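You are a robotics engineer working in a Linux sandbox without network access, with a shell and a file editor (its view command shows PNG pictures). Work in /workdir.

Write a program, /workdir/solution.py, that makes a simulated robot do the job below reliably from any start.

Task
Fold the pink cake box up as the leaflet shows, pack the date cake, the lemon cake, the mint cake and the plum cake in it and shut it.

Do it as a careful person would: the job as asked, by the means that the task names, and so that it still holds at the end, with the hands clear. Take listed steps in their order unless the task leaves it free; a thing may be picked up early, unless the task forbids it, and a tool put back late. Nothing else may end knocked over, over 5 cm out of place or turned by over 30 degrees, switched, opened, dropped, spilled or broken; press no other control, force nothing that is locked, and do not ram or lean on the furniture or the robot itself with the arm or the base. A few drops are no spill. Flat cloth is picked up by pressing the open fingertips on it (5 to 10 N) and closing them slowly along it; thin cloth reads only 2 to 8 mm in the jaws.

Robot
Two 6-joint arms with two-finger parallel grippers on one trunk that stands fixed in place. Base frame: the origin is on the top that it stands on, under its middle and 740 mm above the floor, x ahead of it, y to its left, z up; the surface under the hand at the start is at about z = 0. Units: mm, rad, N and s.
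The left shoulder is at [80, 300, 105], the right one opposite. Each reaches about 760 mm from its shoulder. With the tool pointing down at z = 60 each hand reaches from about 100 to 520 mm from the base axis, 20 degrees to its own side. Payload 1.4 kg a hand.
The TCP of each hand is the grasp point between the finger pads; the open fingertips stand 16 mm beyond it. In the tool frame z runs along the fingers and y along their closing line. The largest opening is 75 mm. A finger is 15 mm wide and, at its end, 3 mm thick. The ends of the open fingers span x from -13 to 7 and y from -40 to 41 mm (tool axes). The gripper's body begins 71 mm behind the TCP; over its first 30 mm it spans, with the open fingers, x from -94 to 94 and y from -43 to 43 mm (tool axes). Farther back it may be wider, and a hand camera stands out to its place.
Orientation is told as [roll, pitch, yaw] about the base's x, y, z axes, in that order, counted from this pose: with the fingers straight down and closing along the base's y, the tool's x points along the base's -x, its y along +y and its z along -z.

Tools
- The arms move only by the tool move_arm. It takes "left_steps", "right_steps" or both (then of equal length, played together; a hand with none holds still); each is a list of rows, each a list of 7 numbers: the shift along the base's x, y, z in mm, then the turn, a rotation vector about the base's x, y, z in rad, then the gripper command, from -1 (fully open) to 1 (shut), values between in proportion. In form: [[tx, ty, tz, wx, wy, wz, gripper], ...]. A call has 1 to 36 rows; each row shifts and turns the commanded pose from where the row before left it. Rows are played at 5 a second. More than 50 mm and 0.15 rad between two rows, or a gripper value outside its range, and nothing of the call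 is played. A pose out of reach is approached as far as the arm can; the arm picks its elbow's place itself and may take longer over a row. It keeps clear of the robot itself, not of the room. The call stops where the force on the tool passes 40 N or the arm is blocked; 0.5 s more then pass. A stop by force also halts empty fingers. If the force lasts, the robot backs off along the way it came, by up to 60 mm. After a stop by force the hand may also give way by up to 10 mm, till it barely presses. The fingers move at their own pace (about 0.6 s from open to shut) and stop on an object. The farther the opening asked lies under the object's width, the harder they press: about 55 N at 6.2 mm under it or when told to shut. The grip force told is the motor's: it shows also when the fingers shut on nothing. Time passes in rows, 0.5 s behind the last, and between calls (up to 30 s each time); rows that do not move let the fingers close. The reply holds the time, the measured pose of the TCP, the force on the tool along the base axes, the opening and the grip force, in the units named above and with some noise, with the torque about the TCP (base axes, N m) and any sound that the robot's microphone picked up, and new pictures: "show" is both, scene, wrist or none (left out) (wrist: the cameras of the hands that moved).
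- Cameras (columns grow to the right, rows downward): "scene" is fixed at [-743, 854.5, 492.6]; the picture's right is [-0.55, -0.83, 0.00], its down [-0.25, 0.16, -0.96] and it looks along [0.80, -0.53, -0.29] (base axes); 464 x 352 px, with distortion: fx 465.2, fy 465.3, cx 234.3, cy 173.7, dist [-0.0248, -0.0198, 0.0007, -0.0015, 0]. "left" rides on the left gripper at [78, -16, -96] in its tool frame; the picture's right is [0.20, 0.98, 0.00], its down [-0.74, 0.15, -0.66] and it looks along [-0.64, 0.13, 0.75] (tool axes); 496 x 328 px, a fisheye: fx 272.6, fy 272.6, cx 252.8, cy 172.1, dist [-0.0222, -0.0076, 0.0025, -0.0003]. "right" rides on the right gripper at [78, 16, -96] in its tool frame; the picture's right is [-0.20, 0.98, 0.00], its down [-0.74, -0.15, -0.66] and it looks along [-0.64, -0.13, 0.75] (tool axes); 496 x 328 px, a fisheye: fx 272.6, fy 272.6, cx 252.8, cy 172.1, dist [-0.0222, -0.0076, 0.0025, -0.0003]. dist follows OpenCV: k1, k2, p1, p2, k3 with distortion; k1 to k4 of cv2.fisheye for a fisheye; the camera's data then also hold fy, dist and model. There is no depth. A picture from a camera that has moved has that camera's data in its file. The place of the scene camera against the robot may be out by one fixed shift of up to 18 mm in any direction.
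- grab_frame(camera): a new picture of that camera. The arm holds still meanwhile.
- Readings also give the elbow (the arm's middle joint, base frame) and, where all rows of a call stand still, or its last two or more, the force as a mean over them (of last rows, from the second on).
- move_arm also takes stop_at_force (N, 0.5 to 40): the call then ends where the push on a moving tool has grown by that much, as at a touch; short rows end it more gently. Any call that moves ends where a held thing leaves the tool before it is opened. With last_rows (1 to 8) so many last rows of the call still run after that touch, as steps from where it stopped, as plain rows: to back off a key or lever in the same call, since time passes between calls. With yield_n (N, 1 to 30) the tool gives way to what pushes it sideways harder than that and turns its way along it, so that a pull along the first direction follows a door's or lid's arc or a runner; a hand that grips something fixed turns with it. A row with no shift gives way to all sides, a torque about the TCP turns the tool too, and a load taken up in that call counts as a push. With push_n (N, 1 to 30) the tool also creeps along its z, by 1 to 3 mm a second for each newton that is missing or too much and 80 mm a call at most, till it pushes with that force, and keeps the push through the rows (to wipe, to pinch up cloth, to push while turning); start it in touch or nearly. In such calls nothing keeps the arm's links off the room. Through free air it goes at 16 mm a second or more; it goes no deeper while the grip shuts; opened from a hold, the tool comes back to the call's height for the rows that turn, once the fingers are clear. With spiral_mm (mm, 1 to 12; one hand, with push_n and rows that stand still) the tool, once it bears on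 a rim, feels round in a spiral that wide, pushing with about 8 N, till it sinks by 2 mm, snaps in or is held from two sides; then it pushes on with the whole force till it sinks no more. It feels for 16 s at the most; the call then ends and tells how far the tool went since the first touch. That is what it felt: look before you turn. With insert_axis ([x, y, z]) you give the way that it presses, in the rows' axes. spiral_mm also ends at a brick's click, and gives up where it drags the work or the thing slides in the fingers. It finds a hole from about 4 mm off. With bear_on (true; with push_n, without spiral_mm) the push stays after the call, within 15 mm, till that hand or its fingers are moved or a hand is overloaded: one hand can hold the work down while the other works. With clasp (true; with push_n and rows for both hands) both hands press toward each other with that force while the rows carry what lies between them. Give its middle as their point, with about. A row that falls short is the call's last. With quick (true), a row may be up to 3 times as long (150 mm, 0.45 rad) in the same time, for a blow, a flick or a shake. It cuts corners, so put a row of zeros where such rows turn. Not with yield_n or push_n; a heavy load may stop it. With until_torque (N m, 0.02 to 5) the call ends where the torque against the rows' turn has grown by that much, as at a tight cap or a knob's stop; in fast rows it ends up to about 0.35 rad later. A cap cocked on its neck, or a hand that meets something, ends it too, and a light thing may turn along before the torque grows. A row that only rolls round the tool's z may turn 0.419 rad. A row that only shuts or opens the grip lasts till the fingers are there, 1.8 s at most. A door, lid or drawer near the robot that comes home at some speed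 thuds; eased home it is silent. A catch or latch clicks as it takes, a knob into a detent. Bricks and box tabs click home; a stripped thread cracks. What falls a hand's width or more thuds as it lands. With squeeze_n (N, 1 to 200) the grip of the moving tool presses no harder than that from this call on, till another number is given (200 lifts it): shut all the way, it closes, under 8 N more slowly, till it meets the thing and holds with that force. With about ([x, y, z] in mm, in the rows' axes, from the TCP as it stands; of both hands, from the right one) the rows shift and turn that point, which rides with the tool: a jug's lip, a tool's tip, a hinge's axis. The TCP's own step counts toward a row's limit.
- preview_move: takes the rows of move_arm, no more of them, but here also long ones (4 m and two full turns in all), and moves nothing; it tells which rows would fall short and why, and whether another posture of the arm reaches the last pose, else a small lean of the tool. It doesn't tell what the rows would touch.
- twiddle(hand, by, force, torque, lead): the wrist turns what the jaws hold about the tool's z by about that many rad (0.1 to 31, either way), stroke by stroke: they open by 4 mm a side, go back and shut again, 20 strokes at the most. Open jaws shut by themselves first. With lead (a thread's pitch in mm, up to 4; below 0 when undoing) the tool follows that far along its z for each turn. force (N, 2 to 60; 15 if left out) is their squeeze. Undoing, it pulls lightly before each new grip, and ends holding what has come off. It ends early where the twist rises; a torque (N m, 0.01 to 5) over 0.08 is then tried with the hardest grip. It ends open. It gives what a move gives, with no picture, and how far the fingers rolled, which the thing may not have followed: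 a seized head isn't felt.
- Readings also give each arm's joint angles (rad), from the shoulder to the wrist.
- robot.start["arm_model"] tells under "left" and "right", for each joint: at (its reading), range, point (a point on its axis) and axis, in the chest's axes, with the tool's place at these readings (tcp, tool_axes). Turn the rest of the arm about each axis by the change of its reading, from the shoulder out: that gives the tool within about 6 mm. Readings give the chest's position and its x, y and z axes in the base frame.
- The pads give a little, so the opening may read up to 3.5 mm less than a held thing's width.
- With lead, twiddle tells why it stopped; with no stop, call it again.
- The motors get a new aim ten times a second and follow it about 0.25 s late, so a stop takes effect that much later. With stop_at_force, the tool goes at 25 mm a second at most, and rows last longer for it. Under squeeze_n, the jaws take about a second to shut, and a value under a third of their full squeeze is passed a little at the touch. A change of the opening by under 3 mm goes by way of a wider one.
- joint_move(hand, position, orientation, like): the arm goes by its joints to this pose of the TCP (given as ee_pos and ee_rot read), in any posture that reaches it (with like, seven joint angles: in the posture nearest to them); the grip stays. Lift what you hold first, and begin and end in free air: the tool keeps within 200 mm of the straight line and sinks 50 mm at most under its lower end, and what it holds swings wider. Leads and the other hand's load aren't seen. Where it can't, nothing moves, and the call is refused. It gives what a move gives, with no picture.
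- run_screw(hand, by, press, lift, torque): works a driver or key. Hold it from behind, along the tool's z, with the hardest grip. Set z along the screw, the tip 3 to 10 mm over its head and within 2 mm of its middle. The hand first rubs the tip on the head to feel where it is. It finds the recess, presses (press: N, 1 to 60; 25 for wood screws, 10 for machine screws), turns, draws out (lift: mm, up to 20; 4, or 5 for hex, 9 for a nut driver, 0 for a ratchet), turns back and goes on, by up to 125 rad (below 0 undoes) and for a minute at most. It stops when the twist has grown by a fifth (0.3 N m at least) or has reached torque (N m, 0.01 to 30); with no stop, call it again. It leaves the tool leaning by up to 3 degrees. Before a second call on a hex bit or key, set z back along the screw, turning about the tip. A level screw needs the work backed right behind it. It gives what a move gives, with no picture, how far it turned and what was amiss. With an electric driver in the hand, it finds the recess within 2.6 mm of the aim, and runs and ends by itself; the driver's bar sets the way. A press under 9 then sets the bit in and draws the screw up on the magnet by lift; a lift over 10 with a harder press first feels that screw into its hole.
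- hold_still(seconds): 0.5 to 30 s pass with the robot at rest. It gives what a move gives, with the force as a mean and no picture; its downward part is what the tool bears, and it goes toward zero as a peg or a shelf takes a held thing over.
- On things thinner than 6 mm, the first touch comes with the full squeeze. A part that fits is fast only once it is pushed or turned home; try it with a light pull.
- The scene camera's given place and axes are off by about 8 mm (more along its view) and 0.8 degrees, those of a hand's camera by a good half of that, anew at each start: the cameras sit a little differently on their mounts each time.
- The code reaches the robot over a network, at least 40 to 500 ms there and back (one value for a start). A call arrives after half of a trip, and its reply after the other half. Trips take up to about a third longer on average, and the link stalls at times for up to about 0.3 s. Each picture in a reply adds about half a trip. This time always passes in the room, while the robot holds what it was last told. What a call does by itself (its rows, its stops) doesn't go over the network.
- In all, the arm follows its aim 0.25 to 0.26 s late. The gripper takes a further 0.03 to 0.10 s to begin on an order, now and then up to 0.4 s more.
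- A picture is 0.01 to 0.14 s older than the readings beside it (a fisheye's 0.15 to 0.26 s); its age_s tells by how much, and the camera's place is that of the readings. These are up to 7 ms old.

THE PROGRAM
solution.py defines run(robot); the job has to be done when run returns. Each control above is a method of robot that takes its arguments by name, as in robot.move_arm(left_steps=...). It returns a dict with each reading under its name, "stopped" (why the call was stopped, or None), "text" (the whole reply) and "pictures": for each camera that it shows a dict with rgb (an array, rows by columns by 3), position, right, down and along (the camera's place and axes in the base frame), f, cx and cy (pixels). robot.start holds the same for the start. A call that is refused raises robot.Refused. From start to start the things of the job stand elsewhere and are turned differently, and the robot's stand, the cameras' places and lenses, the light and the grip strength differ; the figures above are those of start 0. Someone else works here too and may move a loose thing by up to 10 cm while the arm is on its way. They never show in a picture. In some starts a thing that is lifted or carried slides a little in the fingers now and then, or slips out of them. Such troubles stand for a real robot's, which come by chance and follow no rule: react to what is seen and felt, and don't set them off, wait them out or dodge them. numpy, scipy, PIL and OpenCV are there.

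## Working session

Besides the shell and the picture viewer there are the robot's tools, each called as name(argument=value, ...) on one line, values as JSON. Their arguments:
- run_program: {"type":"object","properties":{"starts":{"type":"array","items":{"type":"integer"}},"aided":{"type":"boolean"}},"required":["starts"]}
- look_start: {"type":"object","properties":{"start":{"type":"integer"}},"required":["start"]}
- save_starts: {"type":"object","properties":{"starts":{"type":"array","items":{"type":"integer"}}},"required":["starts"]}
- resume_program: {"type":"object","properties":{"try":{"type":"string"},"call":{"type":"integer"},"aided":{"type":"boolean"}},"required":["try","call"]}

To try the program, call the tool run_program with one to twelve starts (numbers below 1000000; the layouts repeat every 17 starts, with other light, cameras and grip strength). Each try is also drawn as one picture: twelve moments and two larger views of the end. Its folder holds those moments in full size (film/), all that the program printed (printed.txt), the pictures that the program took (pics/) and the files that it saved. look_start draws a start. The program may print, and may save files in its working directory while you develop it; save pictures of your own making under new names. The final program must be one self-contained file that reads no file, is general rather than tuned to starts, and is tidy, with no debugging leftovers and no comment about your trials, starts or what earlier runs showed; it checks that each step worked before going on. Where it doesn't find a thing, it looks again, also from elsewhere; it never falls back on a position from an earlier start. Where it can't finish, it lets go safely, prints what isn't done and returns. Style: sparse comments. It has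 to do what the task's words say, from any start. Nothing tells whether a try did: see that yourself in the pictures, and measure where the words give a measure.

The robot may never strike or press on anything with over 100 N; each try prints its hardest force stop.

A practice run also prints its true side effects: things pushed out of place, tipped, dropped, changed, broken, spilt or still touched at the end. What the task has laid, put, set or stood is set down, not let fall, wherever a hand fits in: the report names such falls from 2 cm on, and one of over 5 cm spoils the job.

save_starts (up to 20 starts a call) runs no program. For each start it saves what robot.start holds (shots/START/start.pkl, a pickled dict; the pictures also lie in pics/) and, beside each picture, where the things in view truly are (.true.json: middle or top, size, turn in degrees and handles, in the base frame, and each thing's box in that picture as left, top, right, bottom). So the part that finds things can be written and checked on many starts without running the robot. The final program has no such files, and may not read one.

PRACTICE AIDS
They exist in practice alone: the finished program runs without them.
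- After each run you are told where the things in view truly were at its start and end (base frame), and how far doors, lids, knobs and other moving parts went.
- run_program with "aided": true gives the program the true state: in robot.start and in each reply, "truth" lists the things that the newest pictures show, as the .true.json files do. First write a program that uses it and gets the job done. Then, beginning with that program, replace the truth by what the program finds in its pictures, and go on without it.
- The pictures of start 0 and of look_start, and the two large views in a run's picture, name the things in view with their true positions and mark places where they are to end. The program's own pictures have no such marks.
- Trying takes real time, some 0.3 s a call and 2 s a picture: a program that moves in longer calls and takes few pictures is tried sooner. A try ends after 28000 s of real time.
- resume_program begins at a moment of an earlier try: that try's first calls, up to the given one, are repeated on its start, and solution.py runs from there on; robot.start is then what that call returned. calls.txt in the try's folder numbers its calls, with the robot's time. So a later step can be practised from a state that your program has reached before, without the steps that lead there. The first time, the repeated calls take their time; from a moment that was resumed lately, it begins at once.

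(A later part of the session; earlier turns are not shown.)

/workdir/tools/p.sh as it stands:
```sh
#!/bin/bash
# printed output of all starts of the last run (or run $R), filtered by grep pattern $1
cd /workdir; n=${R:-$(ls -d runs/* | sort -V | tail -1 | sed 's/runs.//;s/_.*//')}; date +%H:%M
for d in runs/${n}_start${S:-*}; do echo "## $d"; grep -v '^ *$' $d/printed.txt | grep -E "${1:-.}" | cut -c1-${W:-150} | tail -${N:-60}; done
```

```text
truly, at the start (base frame, mm): pink cake box middle [332.0, 180.0, 2.0], turned 75.0 degrees; date cake middle [695.0, 226.0, 20.0], turned 164.0 degrees; pink cake box inside top [331.0, 180.0, 3.0], turned 75.0 degrees; lemon cake middle [610.0, 256.0, 20.0], turned 160.0 degrees; mint cake middle [580.0, 172.0, 20.0], turned 164.0 degrees; plum cake middle [664.0, 141.0, 20.0], turned 152.0 degrees; pink cake box right side middle [359.0, 282.0, 2.0], turned to 0.0 degrees (shut 90.0, open 0.0); pink cake box right front ear middle [468.0, 253.0, 2.0], turned to -0.0 degrees (shut 90.0, open 0.0); pink cake box right back ear middle [253.0, 310.0, 2.0], turned to 0.0 degrees (shut 90.0, open 0.0); pink cake box front wall middle [440.0, 151.0, 2.0], turned to -0.0 degrees (shut 90.0, open 0.0); pink cake box wall top middle [466.0, 144.0, 2.0], turned to -0.0 degrees (shut 90.0, open 0.0); pink cake box inner wall middle [492.0, 138.0, 2.0], turned to 0.0 degrees (shut 90.0, open 0.0); pink cake box back wall middle [225.0, 208.0, 2.0], turned to -0.0 degrees (shut 90.0, open 0.0); pink cake box left side middle [306.0, 77.0, 2.0], turned to 0.0 degrees (shut 90.0, open 0.0); pink cake box left front ear middle [414.0, 49.0, 2.0], turned to -0.0 degrees (shut 90.0, open 0.0); pink cake box right lid wing middle [144.0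, 328.0, 2.0], turned to 0.0 degrees (shut 90.0, open 0.0)
truly, at the end (base frame, mm): pink cake box middle [360.0, 115.0, 2.0], turned 126.0 degrees; date cake middle [400.0, 106.0, 14.0], turned 124.0 degrees; pink cake box inside top [359.0, 114.0, 3.0], turned 126.0 degrees; mint cake middle [365.0, 158.0, 14.0], turned 126.0 degrees; plum cake middle [349.0, 67.0, 14.0], turned 126.0 degrees; pink cake box wall top middle [427.0, 164.0, 50.0], turned to 87.4 degrees (shut 90.0, open 0.0); pink cake box inner wall middle [424.0, 162.0, 26.0], turned to 91.7 degrees (shut 90.0, open 0.0); pink cake box front wall middle [430.0, 166.0, 26.0], turned to 89.4 degrees (shut 90.0, open 0.0); pink cake box lid flap middle [420.0, 159.0, 25.0], turned to 85.7 degrees (shut 90.0, open 0.0); pink cake box lid middle [354.0, 111.0, 47.0], turned to 94.1 degrees (shut 90.0, open 0.0); pink cake box right front ear middle [396.0, 206.0, 26.0], turned to 89.6 degrees (shut 90.0, open 0.0); pink cake box left lid wing middle [401.0, 51.0, 29.0], turned to 94.3 degrees (shut 90.0, open 0.0); pink cake box left side middle [408.0, 49.0, 26.0], turned to 89.6 degrees (shut 90.0, open 0.0); pink cake box right lid wing middle [311.0, 173.0, 29.0], turned to 92.8 degrees (shut 90.0, open 0.0); pink cake box right side middle [311.0, 180.0, 26.0], turned to 89.6 degrees (shut 90.0, open 0.0); pink cake box left back ear middle [326.0, 22.0, 26.0], turned to 90.6 degrees (shut 90.0, open 0.0)
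truly, parts that move: pink cake box right side turns from 90 (shut) to 0 (open) degrees: 0 at the start, 0 to 134.6 on the way, 89.6 at the end; pink cake box right front ear turns from 90 (shut) to 0 (open) degrees: -0 at the start, -0.8 to 152.9 on the way, 89.6 at the end; pink cake box right back ear turns from 90 (shut) to 0 (open) degrees: 0 at the start, -0.8 to 162.5 on the way, 90.6 at the end; pink cake box front wall turns from 90 (shut) to 0 (open) degrees: -0 at the start, -5.6 to 90.9 on the way, 89.4 at the end; pink cake box wall top turns from 90 (shut) to 0 (open) degrees: -0 at the start, -0 to 98.1 on the way, 87.4 at the end; pink cake box inner wall turns from 90 (shut) to 0 (open) degrees: 0 at the start, 0 to 106.8 on the way, 91.7 at the end; pink cake box back wall turns from 90 (shut) to 0 (open) degrees: -0 at the start, -1.9 to 90.5 on the way, 87.6 at the end; pink cake box left side turns from 90 (shut) to 0 (open) degrees: 0 at the start, 0 to 135.3 on the way, 89.6 at the end

start 8: the program ran to its end; ended at 748 s after 271 calls; force stops 0; side effects: cake box lid is still touched; picture: runs/119_start8/film.png
truly, at the start (base frame, mm): pink cake box middle [260.0, 208.0, 2.0], turned 112.0 degrees; date cake middle [609.0, 244.0, 20.0], turned -133.0 degrees; pink cake box inside top [258.0, 207.0, 3.0], turned 112.0 degrees; lemon cake middle [543.0, 183.0, 20.0], turned -137.0 degrees; mint cake middle [604.0, 117.0, 20.0], turned -133.0 degrees; plum cake middle [670.0, 178.0, 20.0], turned -145.0 degrees; pink cake box inner wall middle [414.0, 269.0, 2.0], turned to 0.0 degrees (shut 90.0, open 0.0); pink cake box wall top middle [389.0, 259.0, 2.0], turned to -0.0 degrees (shut 90.0, open 0.0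); pink cake box front wall middle [363.0, 249.0, 2.0], turned to -0.0 degrees (shut 90.0, open 0.0); pink cake box right front ear middle [326.0, 347.0, 2.0], turned to -0.0 degrees (shut 90.0, open 0.0); cake box leaflet middle [506.0, -169.0, 133.0], turned 169.0 degrees; pink cake box left front ear middle [403.0, 151.0, 2.0], turned to -0.0 degrees (shut 90.0, open 0.0); pink cake box right side middle [221.0, 306.0, 2.0], turned to 0.0 degrees (shut 90.0, open 0.0); pink cake box left side middle [299.0, 110.0, 2.0], turned to 0.0 degrees (shut 90.0, open 0.0); cake board middle [606.0, 180.0, 5.0], turned -137.0 degrees; pink cake box back wall middle [157.0, 167.0, 2.0], turned to -0.0 degrees (shut 90.0, open 0.0)
truly, at the end (base frame, mm): pink cake box middle [284.0, 193.0, 2.0], turned 117.0 degrees; date cake middle [609.0, 244.0, 20.0], turned -133.0 degrees; pink cake box inside top [282.0, 192.0, 3.0], turned 117.0 degrees; lemon cake middle [543.0, 183.0, 20.0], turned -137.0 degrees; mint cake middle [604.0, 117.0, 20.0], turned -133.0 degrees; plum cake middle [670.0, 178.0, 20.0], turned -145.0 degrees; pink cake box lid middle [91.0, 94.0, 1.0], turned to 0.4 degrees (shut 90.0, open 0.0); pink cake box back wall middle [185.0, 143.0, 2.0], turned to -0.3 degrees (shut 90.0, open 0.0); pink cake box left lid wing middle [132.0, 8.0, 2.0], turned to 0.8 degrees (shut 90.0, open 0.0); pink cake box left back ear middle [236.0, 102.0, 30.0], turned to 89.3 degrees (shut 90.0, open 0.0); pink cake box inner wall middle [423.0, 265.0, 23.0], turned to 1.0 degrees (shut 90.0, open 0.0); pink cake box right front ear middle [333.0, 282.0, 30.0], turned to 86.1 degrees (shut 90.0, open 0.0); pink cake box right back ear middle [185.0, 209.0, 30.0],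 turned to 94.7 degrees (shut 90.0, open 0.0); pink cake box left front ear middle [388.0, 182.0, 31.0], turned to 82.0 degrees (shut 90.0, open 0.0); pink cake box right lid wing middle [45.0, 178.0, 2.0], turned to 0.2 degrees (shut 90.0, open 0.0); pink cake box wall top middle [406.0, 256.0, 4.0], turned to 43.6 degrees (shut 90.0, open 0.0)
truly, parts that move: pink cake box inner wall turns from 90 (shut) to 0 (open) degrees: 0 at the start, -0.9 to 4.6 on the way, 1 at the end; pink cake box wall top turns from 90 (shut) to 0 (open) degrees: -0 at the start, -0 to 58.2 on the way, 43.6 at the end; pink cake box front wall turns from 90 (shut) to 0 (open) degrees: -0 at the start, -0.8 to 6.3 on the way, -0.8 at the end; pink cake box right front ear turns from 90 (shut) to 0 (open) degrees: -0 at the start, -3.6 to 147.7 on the way, 86.1 at the end; pink cake box left front ear turns from 90 (shut) to 0 (open) degrees: -0 at the start, -1.1 to 141.9 on the way, 82 at the end; pink cake box right side turns from 90 (shut) to 0 (open) degrees: 0 at the start, 0 to 136.3 on the way, 80.9 at the end; pink cake box left side turns from 90 (shut) to 0 (open) degrees: 0 at the start, 0 to 134.8 on the way, 79.2 at the end; pink cake box back wall turns from 90 (shut) to 0 (open) degrees: -0 at the start, -3.4 to 8.1 on the way, -0.3 at the end

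start 9: the program ran to its end; ended at 874 s after 282 calls; force stops 0; side effects: cake box lid is still touched; picture: runs/119_start9/film.png
truly, at the start (base frame, mm): pink cake box middle [318.0, 141.0, 2.0], turned 95.0 degrees; date cake middle [647.0, 58.0, 20.0], turned 87.0 degrees; pink cake box inside top [316.0, 141.0, 3.0], turned 95.0 degrees; lemon cake middle [659.0, 147.0, 20.0], turned 83.0 degrees; mint cake middle [569.0, 159.0, 20.0], turned 87.0 degrees; plum cake middle [558.0, 69.0, 20.0], turned 75.0 degrees; pink cake box right front ear middle [421.0, 255.0, 2.0], turned to -0.0 degrees (shut 90.0, open 0.0); pink cake box right side middle [309.0, 246.0, 2.0], turned to 0.0 degrees (shut 90.0, open 0.0); pink cake box front wall middle [428.0, 150.0, 2.0], turned to -0.0 degrees (shut 90.0, open 0.0); pink cake box wall top middle [456.0, 152.0, 2.0], turned to -0.0 degrees (shut 90.0, open 0.0); cake box leaflet middle [535.0, -162.0, 133.0], turned 174.0 degrees; pink cake box inner wall middle [483.0, 154.0, 2.0], turned to 0.0 degrees (shut 90.0, open 0.0); pink cake box right back ear middle [200.0, 237.0, 2.0], turned to 0.0 degrees (shut 90.0, open 0.0); pink cake box back wall middle [208.0, 132.0, 2.0], turned to -0.0 degrees (shut 90.0, open 0.0); pink cake box left front ear middle [439.0, 45.0, 2.0], turned to -0.0 degrees (shut 90.0, open 0.0); pink cake box left side middle [327.0, 36.0, 2.0], turned to 0.0 degrees (shut 90.0, open 0.0)
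truly, at the end (base frame, mm): pink cake box middle [243.0, 154.0, 2.0], turned 103.0 degrees; date cake middle [647.0, 58.0, 20.0], turned 87.0 degrees; pink cake box inside top [242.0, 154.0, 3.0], turned 103.0 degrees; lemon cake middle [659.0, 147.0, 20.0], turned 83.0 degrees; mint cake middle [569.0, 159.0, 20.0], turned 87.0 degrees; plum cake middle [577.0, 93.0, 20.0], turned 72.0 degrees; pink cake box back wall middle [135.0, 130.0, 2.0], turned to -0.2 degrees (shut 90.0, open 0.0); pink cake box lid middle [32.0, 106.0, 1.0], turned to 0.3 degrees (shut 90.0, open 0.0); pink cake box left back ear middle [174.0, 77.0, 30.0], turned to 86.4 degrees (shut 90.0, open 0.0); pink cake box left lid wing middle [50.0, 12.0, 2.0], turned to 0.9 degrees (shut 90.0, open 0.0); pink cake box inner wall middle [396.0, 189.0, 23.0], turned to 1.0 degrees (shut 90.0, open 0.0); pink cake box right front ear middle [313.0, 229.0, 31.0], turned to 86.9 degrees (shut 90.0, open 0.0); pink cake box right back ear middle [151.0, 194.0, 30.0], turned to 94.5 degrees (shut 90.0, open 0.0); pink cake box left front ear middle [339.0, 117.0, 31.0], turned to 85.5 degrees (shut 90.0, open 0.0); pink cake box wall top middle [377.0, 184.0, 4.0], turned to 43.9 degrees (shut 90.0, open 0.0); pink cake box front wall middle [351.0, 178.0, 2.0], turned to -0.6 degrees (shut 90.0, open 0.0)
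truly, parts that move: pink cake box right front ear turns from 90 (shut) to 0 (open) degrees: -0 at the start, -0.6 to 149 on the way, 86.9 at the end; pink cake box right side turns from 90 (shut) to 0 (open) degrees: 0 at the start, 0 to 134.5 on the way, 79 at the end; pink cake box front wall turns from 90 (shut) to 0 (open) degrees: -0 at the start, -9.9 to 5 on the way, -0.6 at the end; pink cake box wall top turns from 90 (shut) to 0 (open) degrees: -0 at the start, -0.1 to 54.9 on the way, 43.9 at the end; pink cake box inner wall turns from 90 (shut) to 0 (open) degrees: 0 at the start, -1 to 4.9 on the way, 1 at the end; pink cake box right back ear turns from 90 (shut) to 0 (open) degrees: 0 at the start, -0.6 to 161.8 on the way, 94.5 at the end; pink cake box back wall turns from 90 (shut) to 0 (open) degrees: -0 at the start, -9.7 to 7.5 on the way, -0.2 at the end; pink cake box left front ear turns from 90 (shut) to 0 (open) degrees: -0 at the start, -1 to 147.7 on the way, 85.5 at the end

start 10: the program ran to its end; ended at 1548 s after 452 calls; force stops 0; side effects: none; picture: runs/119_start10/film.png
truly, at the start (base frame, mm): pink cake box middle [259.0, 211.0, 2.0], turned 121.0 degrees; date cake middle [610.0, 227.0, 20.0], turned -121.0 degrees; pink cake box inside top [258.0, 210.0, 3.0], turned 121.0 degrees; lemon cake middle [558.0, 154.0, 20.0], turned -125.0 degrees; mint cake middle [632.0, 102.0, 20.0], turned -121.0 degrees; plum cake middle [684.0, 175.0, 20.0], turned -133.0 degrees; pink cake box inner wall middle [401.0, 295.0, 2.0], turned to 0.0 degrees (shut 90.0, open 0.0); pink cake box wall top middle [378.0, 282.0, 2.0], turned to -0.0 degrees (shut 90.0, open 0.0); pink cake box front wall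 middle [355.0, 268.0, 2.0], turned to -0.0 degrees (shut 90.0, open 0.0); cake box leaflet middle [446.0, -161.0, 133.0], turned 176.0 degrees; pink cake box right front ear middle [302.0, 359.0, 2.0], turned to -0.0 degrees (shut 90.0, open 0.0); pink cake box left front ear middle [410.0, 178.0, 2.0], turned to -0.0 degrees (shut 90.0, open 0.0); pink cake box right side middle [205.0, 302.0, 2.0], turned to 0.0 degrees (shut 90.0, open 0.0); pink cake box left side middle [313.0, 120.0, 2.0], turned to 0.0 degrees (shut 90.0, open 0.0); cake board middle [621.0, 165.0, 5.0], turned -125.0 degrees; pink cake box back wall middle [164.0, 155.0, 2.0], turned to -0.0 degrees (shut 90.0, open 0.0)
truly, at the end (base frame, mm): pink cake box middle [366.0, 345.0, 2.0], turned 150.0 degrees; date cake middle [318.0, 327.0, 14.0], turned -119.0 degrees; pink cake box inside top [366.0, 344.0, 3.0], turned 150.0 degrees; lemon cake middle [350.0, 384.0, 14.0], turned -119.0 degrees; mint cake middle [409.0, 354.0, 14.0], turned -119.0 degrees; plum cake middle [374.0, 301.0, 14.0], turned -121.0 degrees; pink cake box right lid wing middle [261.0, 317.0, 117.0], turned to 90.1 degrees (shut 90.0, open 0.0); pink cake box right side middle [296.0, 386.0, 26.0], turned to 88.8 degrees (shut 90.0, open 0.0); pink cake box lid flap middle [338.0, 296.0, 204.0], turned to 56.6 degrees (shut 90.0, open 0.0); pink cake box wall top middle [408.0, 417.0, 50.0], turned to 77.8 degrees (shut 90.0, open 0.0); pink cake box right back ear middle [277.0, 300.0, 26.0], turned to 88.7 degrees (shut 90.0, open 0.0); pink cake box lid middle [318.0, 262.0, 118.0], turned to 52.6 degrees (shut 90.0, open 0.0); pink cake box inner wall middle [406.0, 414.0, 27.0], turned to 101.1 degrees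 (shut 90.0, open 0.0); pink cake box front wall middle [410.0, 420.0, 26.0], turned to 89.5 degrees (shut 90.0, open 0.0); pink cake box back wall middle [316.0, 257.0, 21.0], turned to 51.9 degrees (shut 90.0, open 0.0); pink cake box left lid wing middle [394.0, 240.0, 117.0], turned to 89.8 degrees (shut 90.0, open 0.0)
truly, parts that move: pink cake box inner wall turns from 90 (shut) to 0 (open) degrees: 0 at the start, -1 to 105.8 on the way, 101.1 at the end; pink cake box wall top turns from 90 (shut) to 0 (open) degrees: -0 at the start, -0.1 to 97.9 on the way, 77.8 at the end; pink cake box front wall turns from 90 (shut) to 0 (open) degrees: -0 at the start, -4.2 to 90.5 on the way, 89.5 at the end; pink cake box right front ear turns from 90 (shut) to 0 (open) degrees: -0 at the start, -3.1 to 153.1 on the way, 89.6 at the end; pink cake box left front ear turns from 90 (shut) to 0 (open) degrees: -0 at the start, -2 to 152.1 on the way, 89.6 at the end; pink cake box right side turns from 90 (shut) to 0 (open) degrees: 0 at the start, 0 to 136 on the way, 88.8 at the end; pink cake box left side turns from 90 (shut) to 0 (open) degrees: 0 at the start, 0 to 135.4 on the way, 88.8 at the end; pink cake box back wall turns from 90 (shut) to 0 (open) degrees: -0 at the start, -4.5 to 90.7 on the way, 51.9 at the end

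start 12: the program ran to its end; ended at 85 s after 30 calls; force stops 0; side effects: none; picture: runs/119_start12/film.png
truly, at the start (base frame, mm): pink cake box middle [307.0, 170.0, 2.0], turned 53.0 degrees; date cake middle [594.0, 312.0, 20.0], turned -103.0 degrees; pink cake box inside top [305.0, 171.0, 3.0], turned 53.0 degrees; lemon cake middle [567.0, 226.0, 20.0], turned -107.0 degrees; mint cake middle [653.0, 199.0, 20.0], turned -103.0 degrees; plum cake middle [680.0, 285.0, 20.0], turned -115.0 degrees; pink cake box right side middle [371.0, 254.0, 2.0], turned to 0.0 degrees (shut 90.0, open 0.0); pink cake box right back ear middle [283.0, 321.0, 2.0], turned to 0.0 degrees (shut 90.0, open 0.0); pink cake box right front ear middle [460.0, 186.0, 2.0], turned to -0.0 degrees (shut 90.0, open 0.0); cake box leaflet middle [559.0, -163.0, 133.0], turned 174.0 degrees; pink cake box back wall middle [219.0, 237.0, 2.0], turned to -0.0 degrees (shut 90.0, open 0.0); pink cake box front wall middle [395.0, 103.0, 2.0], turned to -0.0 degrees (shut 90.0, open 0.0); pink cake box wall top middle [417.0, 87.0, 2.0], turned to -0.0 degrees (shut 90.0, open 0.0); pink cake box right lid wing middle [190.0, 379.0, 2.0], turned to 0.0 degrees (shut 90.0, open 0.0); pink cake box inner wall middle [438.0, 70.0, 2.0], turned to 0.0 degrees (shut 90.0, open 0.0); cake board middle [623.0, 256.0, 5.0], turned -107.0 degrees
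truly, at the end (base frame, mm): pink cake box middle [307.0, 170.0, 2.0], turned 53.0 degrees; date cake middle [594.0, 312.0, 20.0], turned -103.0 degrees; pink cake box inside top [305.0, 171.0, 3.0], turned 53.0 degrees; lemon cake middle [567.0, 226.0, 20.0], turned -107.0 degrees; mint cake middle [653.0, 199.0, 20.0], turned -103.0 degrees; plum cake middle [680.0, 285.0, 20.0], turned -115.0 degrees; pink cake box back wall middle [219.0, 237.0, 2.0], turned to -0.0 degrees (shut 90.0, open 0.0); pink cake box left back ear middle [155.0, 152.0, 2.0], turned to 0.0 degrees (shut 90.0, open 0.0); pink cake box left side middle [243.0, 86.0, 2.0], turned to -0.0 degrees (shut 90.0, open 0.0); pink cake box lid middle [134.0, 301.0, 2.0], turned to 0.0 degrees (shut 90.0, open 0.0); pink cake box left lid wing middle [74.0, 226.0, 2.0], turned to 0.0 degrees (shut 90.0, open 0.0); pink cake box right back ear middle [283.0, 321.0, 2.0], turned to 0.0 degrees (shut 90.0, open 0.0); pink cake box right side middle [371.0, 254.0, 2.0], turned to 0.0 degrees (shut 90.0, open 0.0); pink cake box right lid wing middle [190.0, 379.0, 2.0], turned to 0.0 degrees (shut 90.0, open 0.0); pink cake box front wall middle [395.0, 103.0, 2.0], turned to -0.0 degrees (shut 90.0, open 0.0); pink cake box left front ear middle [333.0, 18.0, 2.0], turned to -0.0 degrees (shut 90.0, open 0.0)
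truly, parts that move: pink cake box right side turns from 90 (shut) to 0 (open) degrees: 0 at the start, 0 to 0 on the way, 0 at the end; pink cake box right back ear turns from 90 (shut) to 0 (open) degrees: 0 at the start, 0 to 0 on the way, 0 at the end; pink cake box right front ear turns from 90 (shut) to 0 (open) degrees: -0 at the start, -0 to -0 on the way, -0 at the end; pink cake box back wall turns from 90 (shut) to 0 (open) degrees: -0 at the start, -0 to -0 on the way, -0 at the end; pink cake box front wall turns from 90 (shut) to 0 (open) degrees: -0 at the start, -0 to -0 on the way, -0 at the end; pink cake box wall top turns from 90 (shut) to 0 (open) degrees: -0 at the start, -0 to -0 on the way, -0 at the end; pink cake box right lid wing turns from 90 (shut) to 0 (open) degrees: 0 at the start, 0 to 0 on the way, 0 at the end; pink cake box inner wall turns from 90 (shut) to 0 (open) degrees: 0 at the start, 0 to 0 on the way, 0 at the end

start 13: the program ran to its end; ended at 1167 s after 437 calls; force stops 0; side effects: cake box left dust is still touched; picture: runs/119_start13/film.png
truly, at the start (base frame, mm): pink cake box middle [282.0, -128.0, 2.0], turned 26.0 degrees; date cake middle [620.0, -426.0, 20.0], turned -172.0 degrees; pink cake box inside top [281.0, -127.0, 3.0], turned 26.0 degrees; lemon cake middle [530.0, -432.0, 20.0], turned -176.0 degrees; mint cake middle [537.0, -522.0, 20.0], turned -172.0 degrees; plum cake middle [626.0, -516.0, 20.0], turned 176.0 degrees; pink cake box inner wall middle [355.0, -276.0, 2.0], turned to 0.0 degrees (shut 90.0, open 0.0); pink cake box wall top middle [343.0, -252.0, 2.0], turned to -0.0 degrees (shut 90.0, open 0.0); pink cake box front wall middle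 [331.0, -227.0, 2.0], turned to -0.0 degrees (shut 90.0, open 0.0); pink cake box right front ear middle [427.0, -182.0, 2.0], turned to -0.0 degrees (shut 90.0, open 0.0); pink cake box left front ear middle [238.0, -276.0, 2.0], turned to -0.0 degrees (shut 90.0, open 0.0); pink cake box right side middle [377.0, -81.0, 2.0], turned to 0.0 degrees (shut 90.0, open 0.0); pink cake box right lid wing middle [270.0, 111.0, 2.0], turned to 0.0 degrees (shut 90.0, open 0.0); pink cake box left side middle [187.0, -175.0, 2.0], turned to 0.0 degrees (shut 90.0, open 0.0); cake board middle [578.0, -474.0, 5.0], turned -176.0 degrees; pink cake box right back ear middle [327.0, 18.0, 2.0], turned to 0.0 degrees (shut 90.0, open 0.0)
truly, at the end (base frame, mm): pink cake box middle [327.0, -269.0, 2.0], turned -45.0 degrees; date cake middle [338.0, -223.0, 14.0], turned 135.0 degrees; pink cake box inside top [329.0, -267.0, 3.0], turned -45.0 degrees; lemon cake middle [330.0, -317.0, 14.0], turned -131.0 degrees; mint cake middle [285.0, -271.0, 14.0], turned -45.0 degrees; plum cake middle [374.0, -269.0, 14.0], turned 135.0 degrees; pink cake box left lid wing middle [353.0, -141.0, 119.0], turned to 102.3 degrees (shut 90.0, open 0.0); pink cake box left back ear middle [348.0, -172.0, 26.0], turned to 91.5 degrees (shut 90.0, open 0.0); pink cake box lid middle [417.0, -180.0, 115.0], turned to 46.5 degrees (shut 90.0, open 0.0); pink cake box left side middle [270.0, -210.0, 26.0], turned to 89.6 degrees (shut 90.0, open 0.0); pink cake box back wall middle [402.0, -195.0, 18.0], turned to 41.4 degrees (shut 90.0, open 0.0); pink cake box lid flap middle [409.0, -189.0, 209.0], turned to 50.5 degrees (shut 90.0, open 0.0); pink cake box right back ear middle [425.0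, -249.0, 26.0], turned to 89.3 degrees (shut 90.0, open 0.0); pink cake box right lid wing middle [458.0, -249.0, 119.0], turned to 88.4 degrees (shut 90.0, open 0.0); pink cake box left front ear middle [231.0, -290.0, 26.0], turned to 89.6 degrees (shut 90.0, open 0.0); pink cake box wall top middle [268.0, -327.0, 50.0], turned to 81.2 degrees (shut 90.0, open 0.0)
truly, parts that move: pink cake box inner wall turns from 90 (shut) to 0 (open) degrees: 0 at the start, 0 to 108.7 on the way, 97.9 at the end; pink cake box wall top turns from 90 (shut) to 0 (open) degrees: -0 at the start, -0 to 97.8 on the way, 81.2 at the end; pink cake box front wall turns from 90 (shut) to 0 (open) degrees: -0 at the start, -0 to 90 on the way, 89.5 at the end; pink cake box right front ear turns from 90 (shut) to 0 (open) degrees: -0 at the start, -0.6 to 148.2 on the way, 89.6 at the end; pink cake box left front ear turns from 90 (shut) to 0 (open) degrees: -0 at the start, -5 to 153 on the way, 89.6 at the end; pink cake box right side turns from 90 (shut) to 0 (open) degrees: 0 at the start, 0 to 134.5 on the way, 89 at the end; pink cake box right lid wing turns from 90 (shut) to 0 (open) degrees: 0 at the start, 0 to 151.1 on the way, 88.4 at the end; pink cake box left side turns from 90 (shut) to 0 (open) degrees: 0 at the start, 0 to 136.9 on the way, 89.6 at the end

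start 15: the program ran to its end; ended at 850 s after 253 calls; force stops 2, the hardest at 43 N; side effects: none; picture: runs/119_start15/film.png
truly, at the start (base frame, mm): pink cake box middle [299.0, 209.0, 2.0], turned 99.0 degrees; date cake middle [778.0, 272.0, 20.0], turned -173.0 degrees; pink cake box inside top [298.0, 209.0, 3.0], turned 99.0 degrees; lemon cake middle [688.0, 267.0, 20.0], turned -177.0 degrees; mint cake middle [692.0, 177.0, 20.0], turned -173.0 degrees; plum cake middle [782.0, 182.0, 20.0], turned 175.0 degrees; pink cake box right front ear middle [394.0, 331.0, 2.0], turned to -0.0 degrees (shut 90.0, open 0.0); pink cake box front wall middle [409.0, 226.0, 2.0], turned to -0.0 degrees (shut 90.0, open 0.0); pink cake box wall top middle [436.0, 231.0, 2.0], turned to -0.0 degrees (shut 90.0, open 0.0); pink cake box inner wall middle [462.0, 235.0, 2.0], turned to 0.0 degrees (shut 90.0, open 0.0); pink cake box right side middle [283.0, 313.0, 2.0], turned to 0.0 degrees (shut 90.0, open 0.0); pink cake box left front ear middle [427.0, 122.0, 2.0], turned to -0.0 degrees (shut 90.0, open 0.0); pink cake box left side middle [316.0, 105.0, 2.0], turned to 0.0 degrees (shut 90.0, open 0.0); pink cake box right back ear middle [174.0, 296.0, 2.0], turned to 0.0 degrees (shut 90.0, open 0.0); pink cake box back wall middle [190.0, 191.0, 2.0], turned to -0.0 degrees (shut 90.0, open 0.0); pink cake box left back ear middle [207.0, 87.0, 2.0], turned to 0.0 degrees (shut 90.0, open 0.0)
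truly, at the end (base frame, mm): pink cake box middle [185.0, 133.0, 2.0], turned 116.0 degrees; date cake middle [778.0, 272.0, 20.0], turned -173.0 degrees; pink cake box inside top [183.0, 132.0, 3.0], turned 116.0 degrees; lemon cake middle [688.0, 267.0, 20.0], turned -177.0 degrees; mint cake middle [692.0, 177.0, 20.0], turned -173.0 degrees; plum cake middle [782.0, 182.0, 20.0], turned 175.0 degrees; pink cake box left back ear middle [138.0, 44.0, 30.0], turned to 94.3 degrees (shut 90.0, open 0.0); pink cake box inner wall middle [280.0, 180.0, 68.0], turned to 1.5 degrees (shut 90.0, open 0.0); pink cake box back wall middle [86.0, 83.0, 2.0], turned to 0.0 degrees (shut 90.0, open 0.0); pink cake box wall top middle [288.0, 184.0, 43.0], turned to 56.6 degrees (shut 90.0, open 0.0); pink cake box left side middle [223.0, 56.0, 25.0], turned to 80.1 degrees (shut 90.0, open 0.0); pink cake box right back ear middle [85.0, 152.0, 32.0], turned to 95.7 degrees (shut 90.0, open 0.0); pink cake box left lid wing middle [31.0, -50.0, 2.0], turned to 0.5 degrees (shut 90.0, open 0.0); pink cake box front wall middle [276.0, 178.0, 20.0], turned to 51.6 degrees (shut 90.0, open 0.0); pink cake box right front ear middle [233.0, 223.0, 32.0], turned to 90.0 degrees (shut 90.0, open 0.0); pink cake box lid middle [-9.0, 37.0, 2.0], turned to -0.0 degrees (shut 90.0, open 0.0)
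truly, parts that move: pink cake box right front ear turns from 90 (shut) to 0 (open) degrees: -0 at the start, -0.4 to 153.3 on the way, 90 at the end; pink cake box front wall turns from 90 (shut) to 0 (open) degrees: -0 at the start, -5.7 to 91 on the way, 51.6 at the end; pink cake box wall top turns from 90 (shut) to 0 (open) degrees: -0 at the start, -0.1 to 96.4 on the way, 56.6 at the end; pink cake box inner wall turns from 90 (shut) to 0 (open) degrees: 0 at the start, -1.1 to 10.9 on the way, 1.5 at the end; pink cake box right side turns from 90 (shut) to 0 (open) degrees: 0 at the start, 0 to 134.4 on the way, 80.3 at the end; pink cake box left front ear turns from 90 (shut) to 0 (open) degrees: -0 at the start, -2.1 to 147.6 on the way, 86.5 at the end; pink cake box left side turns from 90 (shut) to 0 (open) degrees: 0 at the start, 0 to 135.4 on the way, 80.1 at the end; pink cake box right back ear turns from 90 (shut) to 0 (open) degrees: 0 at the start, -0.4 to 163.8 on the way, 95.7 at the end

start 16: the program ran to its end; ended at 299 s after 126 calls; force stops 0; side effects: none; picture: runs/119_start16/film.png
truly, at the start (base frame, mm): pink cake box middle [359.0, 147.0, 2.0], turned 102.0 degrees; date cake middle [735.0, 186.0, 20.0], turned -138.0 degrees; pink cake box inside top [357.0, 147.0, 3.0], turned 102.0 degrees; lemon cake middle [664.0, 131.0, 20.0], turned -142.0 degrees; mint cake middle [719.0, 60.0, 20.0], turned -138.0 degrees; plum cake middle [790.0, 115.0, 20.0], turned -150.0 degrees; pink cake box right front ear middle [447.0, 273.0, 2.0], turned to -0.0 degrees (shut 90.0, open 0.0); pink cake box right side middle [337.0, 251.0, 2.0], turned to 0.0 degrees (shut 90.0, open 0.0); pink cake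 box front wall middle [467.0, 169.0, 2.0], turned to -0.0 degrees (shut 90.0, open 0.0); pink cake box wall top middle [494.0, 175.0, 2.0], turned to -0.0 degrees (shut 90.0, open 0.0); pink cake box inner wall middle [520.0, 180.0, 2.0], turned to 0.0 degrees (shut 90.0, open 0.0); pink cake box right back ear middle [229.0, 228.0, 2.0], turned to 0.0 degrees (shut 90.0, open 0.0); cake box leaflet middle [597.0, -164.0, 133.0], turned 173.0 degrees; pink cake box back wall middle [250.0, 125.0, 2.0], turned to -0.0 degrees (shut 90.0, open 0.0); pink cake box left front ear middle [490.0, 66.0, 2.0], turned to -0.0 degrees (shut 90.0, open 0.0); pink cake box left side middle [380.0, 43.0, 2.0], turned to 0.0 degrees (shut 90.0, open 0.0)
truly, at the end (base frame, mm): pink cake box middle [359.0, 147.0, 2.0], turned 102.0 degrees; date cake middle [774.0, 196.0, 20.0], turned -137.0 degrees; pink cake box inside top [357.0, 147.0, 3.0], turned 102.0 degrees; lemon cake middle [400.0, 116.0, 14.0], turned -78.0 degrees; mint cake middle [752.0, 53.0, 20.0], turned -139.0 degrees; plum cake middle [824.0, 108.0, 20.0], turned -150.0 degrees; pink cake box left lid wing middle [163.0, 9.0, 2.0], turned to 0.0 degrees (shut 90.0, open 0.0); pink cake box right side middle [337.0, 251.0, 2.0], turned to 0.0 degrees (shut 90.0, open 0.0); pink cake box lid flap middle [48.0, 83.0, 2.0], turned to -0.0 degrees (shut 90.0, open 0.0); pink cake box right front ear middle [447.0, 273.0, 2.0], turned to 0.0 degrees (shut 90.0, open 0.0); pink cake box lid middle [147.0, 104.0, 2.0], turned to -0.0 degrees (shut 90.0, open 0.0); pink cake box right back ear middle [229.0, 228.0, 2.0], turned to 0.0 degrees (shut 90.0, open 0.0); pink cake box front wall middle [467.0, 169.0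, 2.0], turned to 0.0 degrees (shut 90.0, open 0.0); pink cake box left back ear middle [272.0, 22.0, 2.0], turned to 0.0 degrees (shut 90.0, open 0.0); pink cake box right lid wing middle [124.0, 197.0, 2.0], turned to 0.0 degrees (shut 90.0, open 0.0); pink cake box back wall middle [250.0, 125.0, 2.0], turned to 0.0 degrees (shut 90.0, open 0.0)
truly, parts that move: pink cake box right front ear turns from 90 (shut) to 0 (open) degrees: -0 at the start, -0 to -0 on the way, 0 at the end; pink cake box right side turns from 90 (shut) to 0 (open) degrees: 0 at the start, 0 to 0 on the way, 0 at the end; pink cake box front wall turns from 90 (shut) to 0 (open) degrees: -0 at the start, -0 to -0 on the way, 0 at the end; pink cake box wall top turns from 90 (shut) to 0 (open) degrees: -0 at the start, -0 to -0 on the way, -0 at the end; pink cake box inner wall turns from 90 (shut) to 0 (open) degrees: 0 at the start, 0 to 0 on the way, -0 at the end; pink cake box right back ear turns from 90 (shut) to 0 (open) degrees: 0 at the start, 0 to 0 on the way, 0 at the end; pink cake box back wall turns from 90 (shut) to 0 (open) degrees: -0 at the start, -0 to -0 on the way, 0 at the end; pink cake box left front ear turns from 90 (shut) to 0 (open) degrees: -0 at the start, -0 to -0 on the way, 0 at the end

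start 20: the program ran to its end; ended at 1312 s after 502 calls; force stops 1, the hardest at 40 N; side effects: cake box left dust is still touched; picture: runs/119_start20/film.png
truly, at the start (base frame, mm): pink cake box middle [346.0, -94.0, 2.0], turned 36.0 degrees; date cake middle [527.0, -320.0, 20.0], turned -72.0 degrees; pink cake box inside top [345.0, -92.0, 3.0], turned 36.0 degrees; lemon cake middle [549.0, -407.0, 20.0], turned -76.0 degrees; mint cake middle [636.0, -386.0, 20.0], turned -72.0 degrees; plum cake middle [615.0, -299.0, 20.0], turned -84.0 degrees; pink cake box right lid wing middle [295.0, 140.0, 2.0], turned to 0.0 degrees (shut 90.0, open 0.0); cake box leaflet middle [311.0, -592.0, 133.0], turned 129.0 degrees; pink cake box right back ear middle [367.0, 57.0, 2.0], turned to 0.0 degrees (shut 90.0, open 0.0); pink cake box lid flap middle [160.0, 163.0, 2.0], turned to 0.0 degrees (shut 90.0, open 0.0); pink cake box lid middle [219.0, 81.0, 2.0], turned to -0.0 degrees (shut 90.0, open 0.0); pink cake box back wall middle [281.0, -4.0, 2.0], turned to -0.0 degrees (shut 90.0, open 0.0); pink cake box right side middle [432.0, -32.0, 2.0], turned to 0.0 degrees (shut 90.0, open 0.0); pink cake box left lid wing middle [140.0, 28.0, 2.0], turned to 0.0 degrees (shut 90.0, open 0.0); pink cake box left back ear middle [196.0, -66.0, 2.0], turned to 0.0 degrees (shut 90.0, open 0.0); pink cake box right front ear middle [497.0, -123.0, 2.0], turned to -0.0 degrees (shut 90.0, open 0.0)
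truly, at the end (base frame, mm): pink cake box middle [359.0, -303.0, 2.0], turned -29.0 degrees; date cake middle [316.0, -311.0, 14.0], turned 149.0 degrees; pink cake box inside top [360.0, -302.0, 3.0], turned -29.0 degrees; lemon cake middle [376.0, -346.0, 14.0], turned -119.0 degrees; mint cake middle [405.0, -281.0, 14.0], turned -119.0 degrees; plum cake middle [351.0, -252.0, 14.0], turned -122.0 degrees; pink cake box left lid wing middle [361.0, -141.0, 111.0], turned to 90.8 degrees (shut 90.0, open 0.0); pink cake box left back ear middle [351.0, -204.0, 26.0], turned to 89.5 degrees (shut 90.0, open 0.0); pink cake box left side middle [287.0, -264.0, 26.0], turned to 89.5 degrees (shut 90.0, open 0.0); pink cake box wall top middle [319.0, -377.0, 50.0], turned to 82.5 degrees (shut 90.0, open 0.0); pink cake box lid middle [435.0, -164.0, 101.0], turned to 37.1 degrees (shut 90.0, open 0.0); pink cake box front wall middle [317.0, -380.0, 26.0], turned to 89.4 degrees (shut 90.0, open 0.0); pink cake box inner wall middle [320.0, -373.0, 27.0], turned to 96.6 degrees (shut 90.0, open 0.0); pink cake box back wall middle [411.0, -209.0, 14.0], turned to 30.5 degrees (shut 90.0, open 0.0); pink cake box right side middle [431.0, -343.0, 26.0], turned to 88.9 degrees (shut 90.0, open 0.0); pink cake box lid flap middle [449.0, -139.0, 196.0], turned to 30.5 degrees (shut 90.0, open 0.0)
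truly, parts that move: pink cake box right lid wing turns from 90 (shut) to 0 (open) degrees: 0 at the start, 0 to 157.2 on the way, 90.8 at the end; pink cake box right back ear turns from 90 (shut) to 0 (open) degrees: 0 at the start, -1.8 to 162.4 on the way, 93.9 at the end; pink cake box lid flap turns from 90 (shut) to 0 (open) degrees: 0 at the start, 0 to 125.4 on the way, 30.5 at the end; pink cake box lid turns from 90 (shut) to 0 (open) degrees: -0 at the start, -0.7 to 88.5 on the way, 37.1 at the end; pink cake box back wall turns from 90 (shut) to 0 (open) degrees: -0 at the start, -3.3 to 90.6 on the way, 30.5 at the end; pink cake box right side turns from 90 (shut) to 0 (open) degrees: 0 at the start, 0 to 135.2 on the way, 88.9 at the end; pink cake box left lid wing turns from 90 (shut) to 0 (open) degrees: 0 at the start, 0 to 171.2 on the way, 90.8 at the end; pink cake box left back ear turns from 90 (shut) to 0 (open) degrees: 0 at the start, -0.1 to 162.5 on the way, 89.5 at the end
```

```bash
cd /workdir && N=14 W=170 tools/p.sh 'TROUBLE|END|DONE (shut|fold_front|fold_back|pack 4)|passed its|blocked|Error|EXP'
```

```text
08:23
## runs/119_start10
DONE fold_front front #208 t650 cpu78 {'inner': 98, 'top': 81, 'side+': 81, 'side-': 80, 'bear-': 96, 'bear+': 96}
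DONE fold_back back #344 t1092 cpu147 {'inner': 101, 'top': 78, 'back': 24, 'bear-': 95, 'wing-': 90, 'lid': 13, 'wing+': 91, 'bear+': 95, 'tuck': 77}
DONE pack 4 #391 t1221 cpu160 {'inner': 101, 'top': 78, 'back': 42, 'bear-': 95, 'wing-': 90, 'lid': 12, 'wing+': 91, 'bear+': 86, 'tuck': 77}
  TROUBLE #422 no place was found where both hands reach the box ['shut', 'arrange', 'arrange']
  TROUBLE #427 no place was found where both hands reach the box ['shut', 'arrange', 'arrange']
  TROUBLE #432 no place was found where both hands reach the box ['shut', 'arrange', 'arrange']
  TROUBLE #437 no place was found where both hands reach the box ['shut', 'arrange', 'arrange']
  TROUBLE #442 no place was found where both hands reach the box ['shut', 'arrange', 'arrange']
  TROUBLE #447 no place was found where both hands reach the box ['shut', 'arrange', 'arrange']
END ast):
    if s.L.reply['time'] > s.limit or s.rounds > 6: raise RuntimeError('dev limit')
RuntimeError: dev limit
## runs/119_start12
END  k != 'belief'}), left=len(s.steps),
AttributeError: Can't get local object 'main.<locals>.aborting'
## runs/119_start13
DONE fold_front front #171 t487 cpu53 {'inner': 98, 'top': 81, 'side+': 79, 'bear+': 89, 'bear-': 95}
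DONE fold_back back #316 t839 cpu85 {'inner': 98, 'top': 81, 'wing+': 89, 'bear+': 88, 'tuck': 71, 'lid': 11, 'back': 20, 'wing-': 103, 'bear-': 94}
  TROUBLE #352 the date cake was missed ['pack', 'carry', 'carry']
DONE pack 4 #395 t1041 cpu107 {'inner': 98, 'top': 81, 'wing+': 89, 'bear+': 89, 'tuck': 71, 'lid': 10, 'back': 42, 'wing-': 103, 'bear-': 86}
  TROUBLE #428 the box is not seen plainly ['shut', 'after', 'see', 'see']
DONE shut lid #437 t1166 cpu148 {'inner': 98, 'top': 81, 'wing+': 88, 'bear+': 89, 'tuck': 50, 'lid': 46, 'back': 41, 'wing-': 102, 'bear-': 92}
END all done
## runs/119_start15
   #224 stopped in row 7 (left hand): the force on the tool passed its limit at 43 N (the readings are from after the stop)
  TROUBLE #224 the left arm was stopped in row 7 (left hand): the force on the tool passed its limit at 4 ['fold_front', 'roll_front', 'insist', 'follow', 'play']
   #246 stopped in row 6 (left hand): the force on the tool passed its limit at 43 N (the readings are from after the stop)
  TROUBLE #246 the left arm was stopped in row 6 (left hand): the force on the tool passed its limit at 4 ['fold_front', 'roll_front', 'insist', 'follow', 'play']
END ast):
    if s.L.reply['time'] > s.limit or s.rounds > 6: raise RuntimeError('dev limit')
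RuntimeError: dev limit
## runs/119_start16
EXP 20 50 0 [744.0, 121.0, 5.0] [767.0, 116.0, 5.0] -143.0
EXP 14 0 4 [767.0, 116.0, 5.0] [767.0, 116.0, 5.0] -143.0
   #64 stopped in row 14 (left hand): the arm was blocked (hand on something outside)
EXP the left arm was stopped in row 14 (left hand): the arm was blocked (hand on something outside); the commanded pose is now the measured one
  TROUBLE #68 a cake lies out of reach ['pack', 'plan_shove']
  TROUBLE #75 a cake lies out of reach ['pack', 'plan_shove']
  TROUBLE #82 a cake lies out of reach ['pack', 'plan_shove']
  TROUBLE #89 a cake lies out of reach ['pack', 'plan_shove']
  TROUBLE #96 a cake lies out of reach ['pack', 'plan_shove']
  TROUBLE #112 a cake lies out of reach ['pack', 'plan_shove']
  TROUBLE #121 a cake lies out of reach ['pack', 'plan_shove']
END Traceback (most recent call last):
    if s.L.reply['time'] > s.limit or s.rounds > 6: raise RuntimeError('dev limit')
RuntimeError: dev limit
## runs/119_start2
  TROUBLE #191 the jaws sit on the front wall ['fold_front', 'roll_front']
  TROUBLE #206 the jaws sit on the front wall ['fold_front', 'roll_front']
   #228 stopped in row 7 (left hand): the force on the tool passed its limit at 45 N (the readings are from after the stop)
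  TROUBLE #228 the left arm was stopped in row 7 (left hand): the force on the tool passed its limit at 4 ['fold_front', 'roll_front', 'insist', 'follow', 'play']
  TROUBLE #276 the jaws sit on the front wall ['fold_front', 'roll_front']
  TROUBLE #318 the left arm was stopped in row 6 (left hand): the held thing left the tool; the commanded ['fold_front', 'roll_front', 'after', 'see', 'see', 'travel', 's
END ast):
    if s.L.reply['time'] > s.limit or s.rounds > 6: raise RuntimeError('dev limit')
RuntimeError: dev limit
## runs/119_start20
   #58 stopped in row 1 (left hand): the force on the tool passed its limit at 40 N (the readings are from after the stop)
  TROUBLE #58 the left arm was stopped in row 1 (left hand): the force on the tool passed its limit at 4 ['fold_flap', 'sweep', 'settle', 'follow', 'play']
DONE fold_front front #212 t557 cpu63 {'bear+': 95, 'side+': 80, 'bear-': 95, 'inner': 97, 'top': 82}
DONE fold_back back #346 t880 cpu95 {'wing+': 92, 'bear+': 95, 'tuck': 73, 'lid': 11, 'back': 21, 'wing-': 93, 'bear-': 94, 'inner': 97, 'top': 82}
DONE pack 4 #389 t985 cpu105 {'wing+': 92, 'bear+': 94, 'tuck': 73, 'lid': 11, 'back': 43, 'wing-': 93, 'bear-': 93, 'inner': 97, 'top': 82}
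  TROUBLE #468 the lid sticks ['shut']
DONE shut lid #502 t1311 cpu156 {'wing+': 91, 'bear+': 88, 'tuck': 30, 'lid': 37, 'back': 30, 'wing-': 91, 'bear-': 90, 'inner': 97, 'top': 82}
END all done
## runs/119_start4
END  k != 'belief'}), left=len(s.steps),
AttributeError: Can't get local object 'main.<locals>.aborting'
## runs/119_start5
DONE fold_front front #271 t790 cpu127 {'bear+': 95, 'bear-': 89}
DONE fold_back back #410 t1224 cpu254 {'bear+': 94, 'back': 22, 'wing+': 88, 'lid': 13, 'bear-': 88, 'wing-': 95, 'tuck': 77}
DONE pack 4 #467 t1367 cpu266 {'bear+': 86, 'back': 48, 'wing+': 88, 'lid': 13, 'bear-': 89, 'wing-': 95, 'tuck': 77}
DONE shut lid #494 t1468 cpu286 {'bear+': 86, 'back': 90, 'wing+': 88, 'lid': 92, 'bear-': 89, 'wing-': 95, 'tuck': 87}
END all done
## runs/119_start6
DONE fold_front front #199 t592 cpu95 {'side+': 80, 'bear+': 95, 'side-': 79, 'bear-': 95}
DONE fold_back back #348 t1035 cpu177 {'bear+': 94, 'back': 24, 'wing+': 93, 'lid': 12, 'bear-': 94, 'wing-': 95, 'tuck': 71}
DONE pack 4 #391 t1153 cpu196 {'bear+': 86, 'back': 43, 'wing+': 93, 'lid': 12, 'bear-': 94, 'wing-': 95, 'tuck': 71}
DONE shut lid #416 t1240 cpu203 {'bear+': 86, 'back': 90, 'wing+': 93, 'lid': 94, 'bear-': 94, 'wing-': 94, 'tuck': 86}
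END all done
## runs/119_start8
   #197 stopped in row 5 (left hand): the arm was blocked (hand on something outside)
  TROUBLE #197 the left arm was stopped in row 5 (left hand): the arm was blocked (hand on something outs ['fold_front', 'pry', 'nudge', 'follow', 'play']
END ast):
    if s.L.reply['time'] > s.limit or s.rounds > 6: raise RuntimeError('dev limit')
RuntimeError: dev limit
## runs/119_start9
END ast):
    if s.L.reply['time'] > s.limit or s.rounds > 6: raise RuntimeError('dev limit')
RuntimeError: dev limit
```

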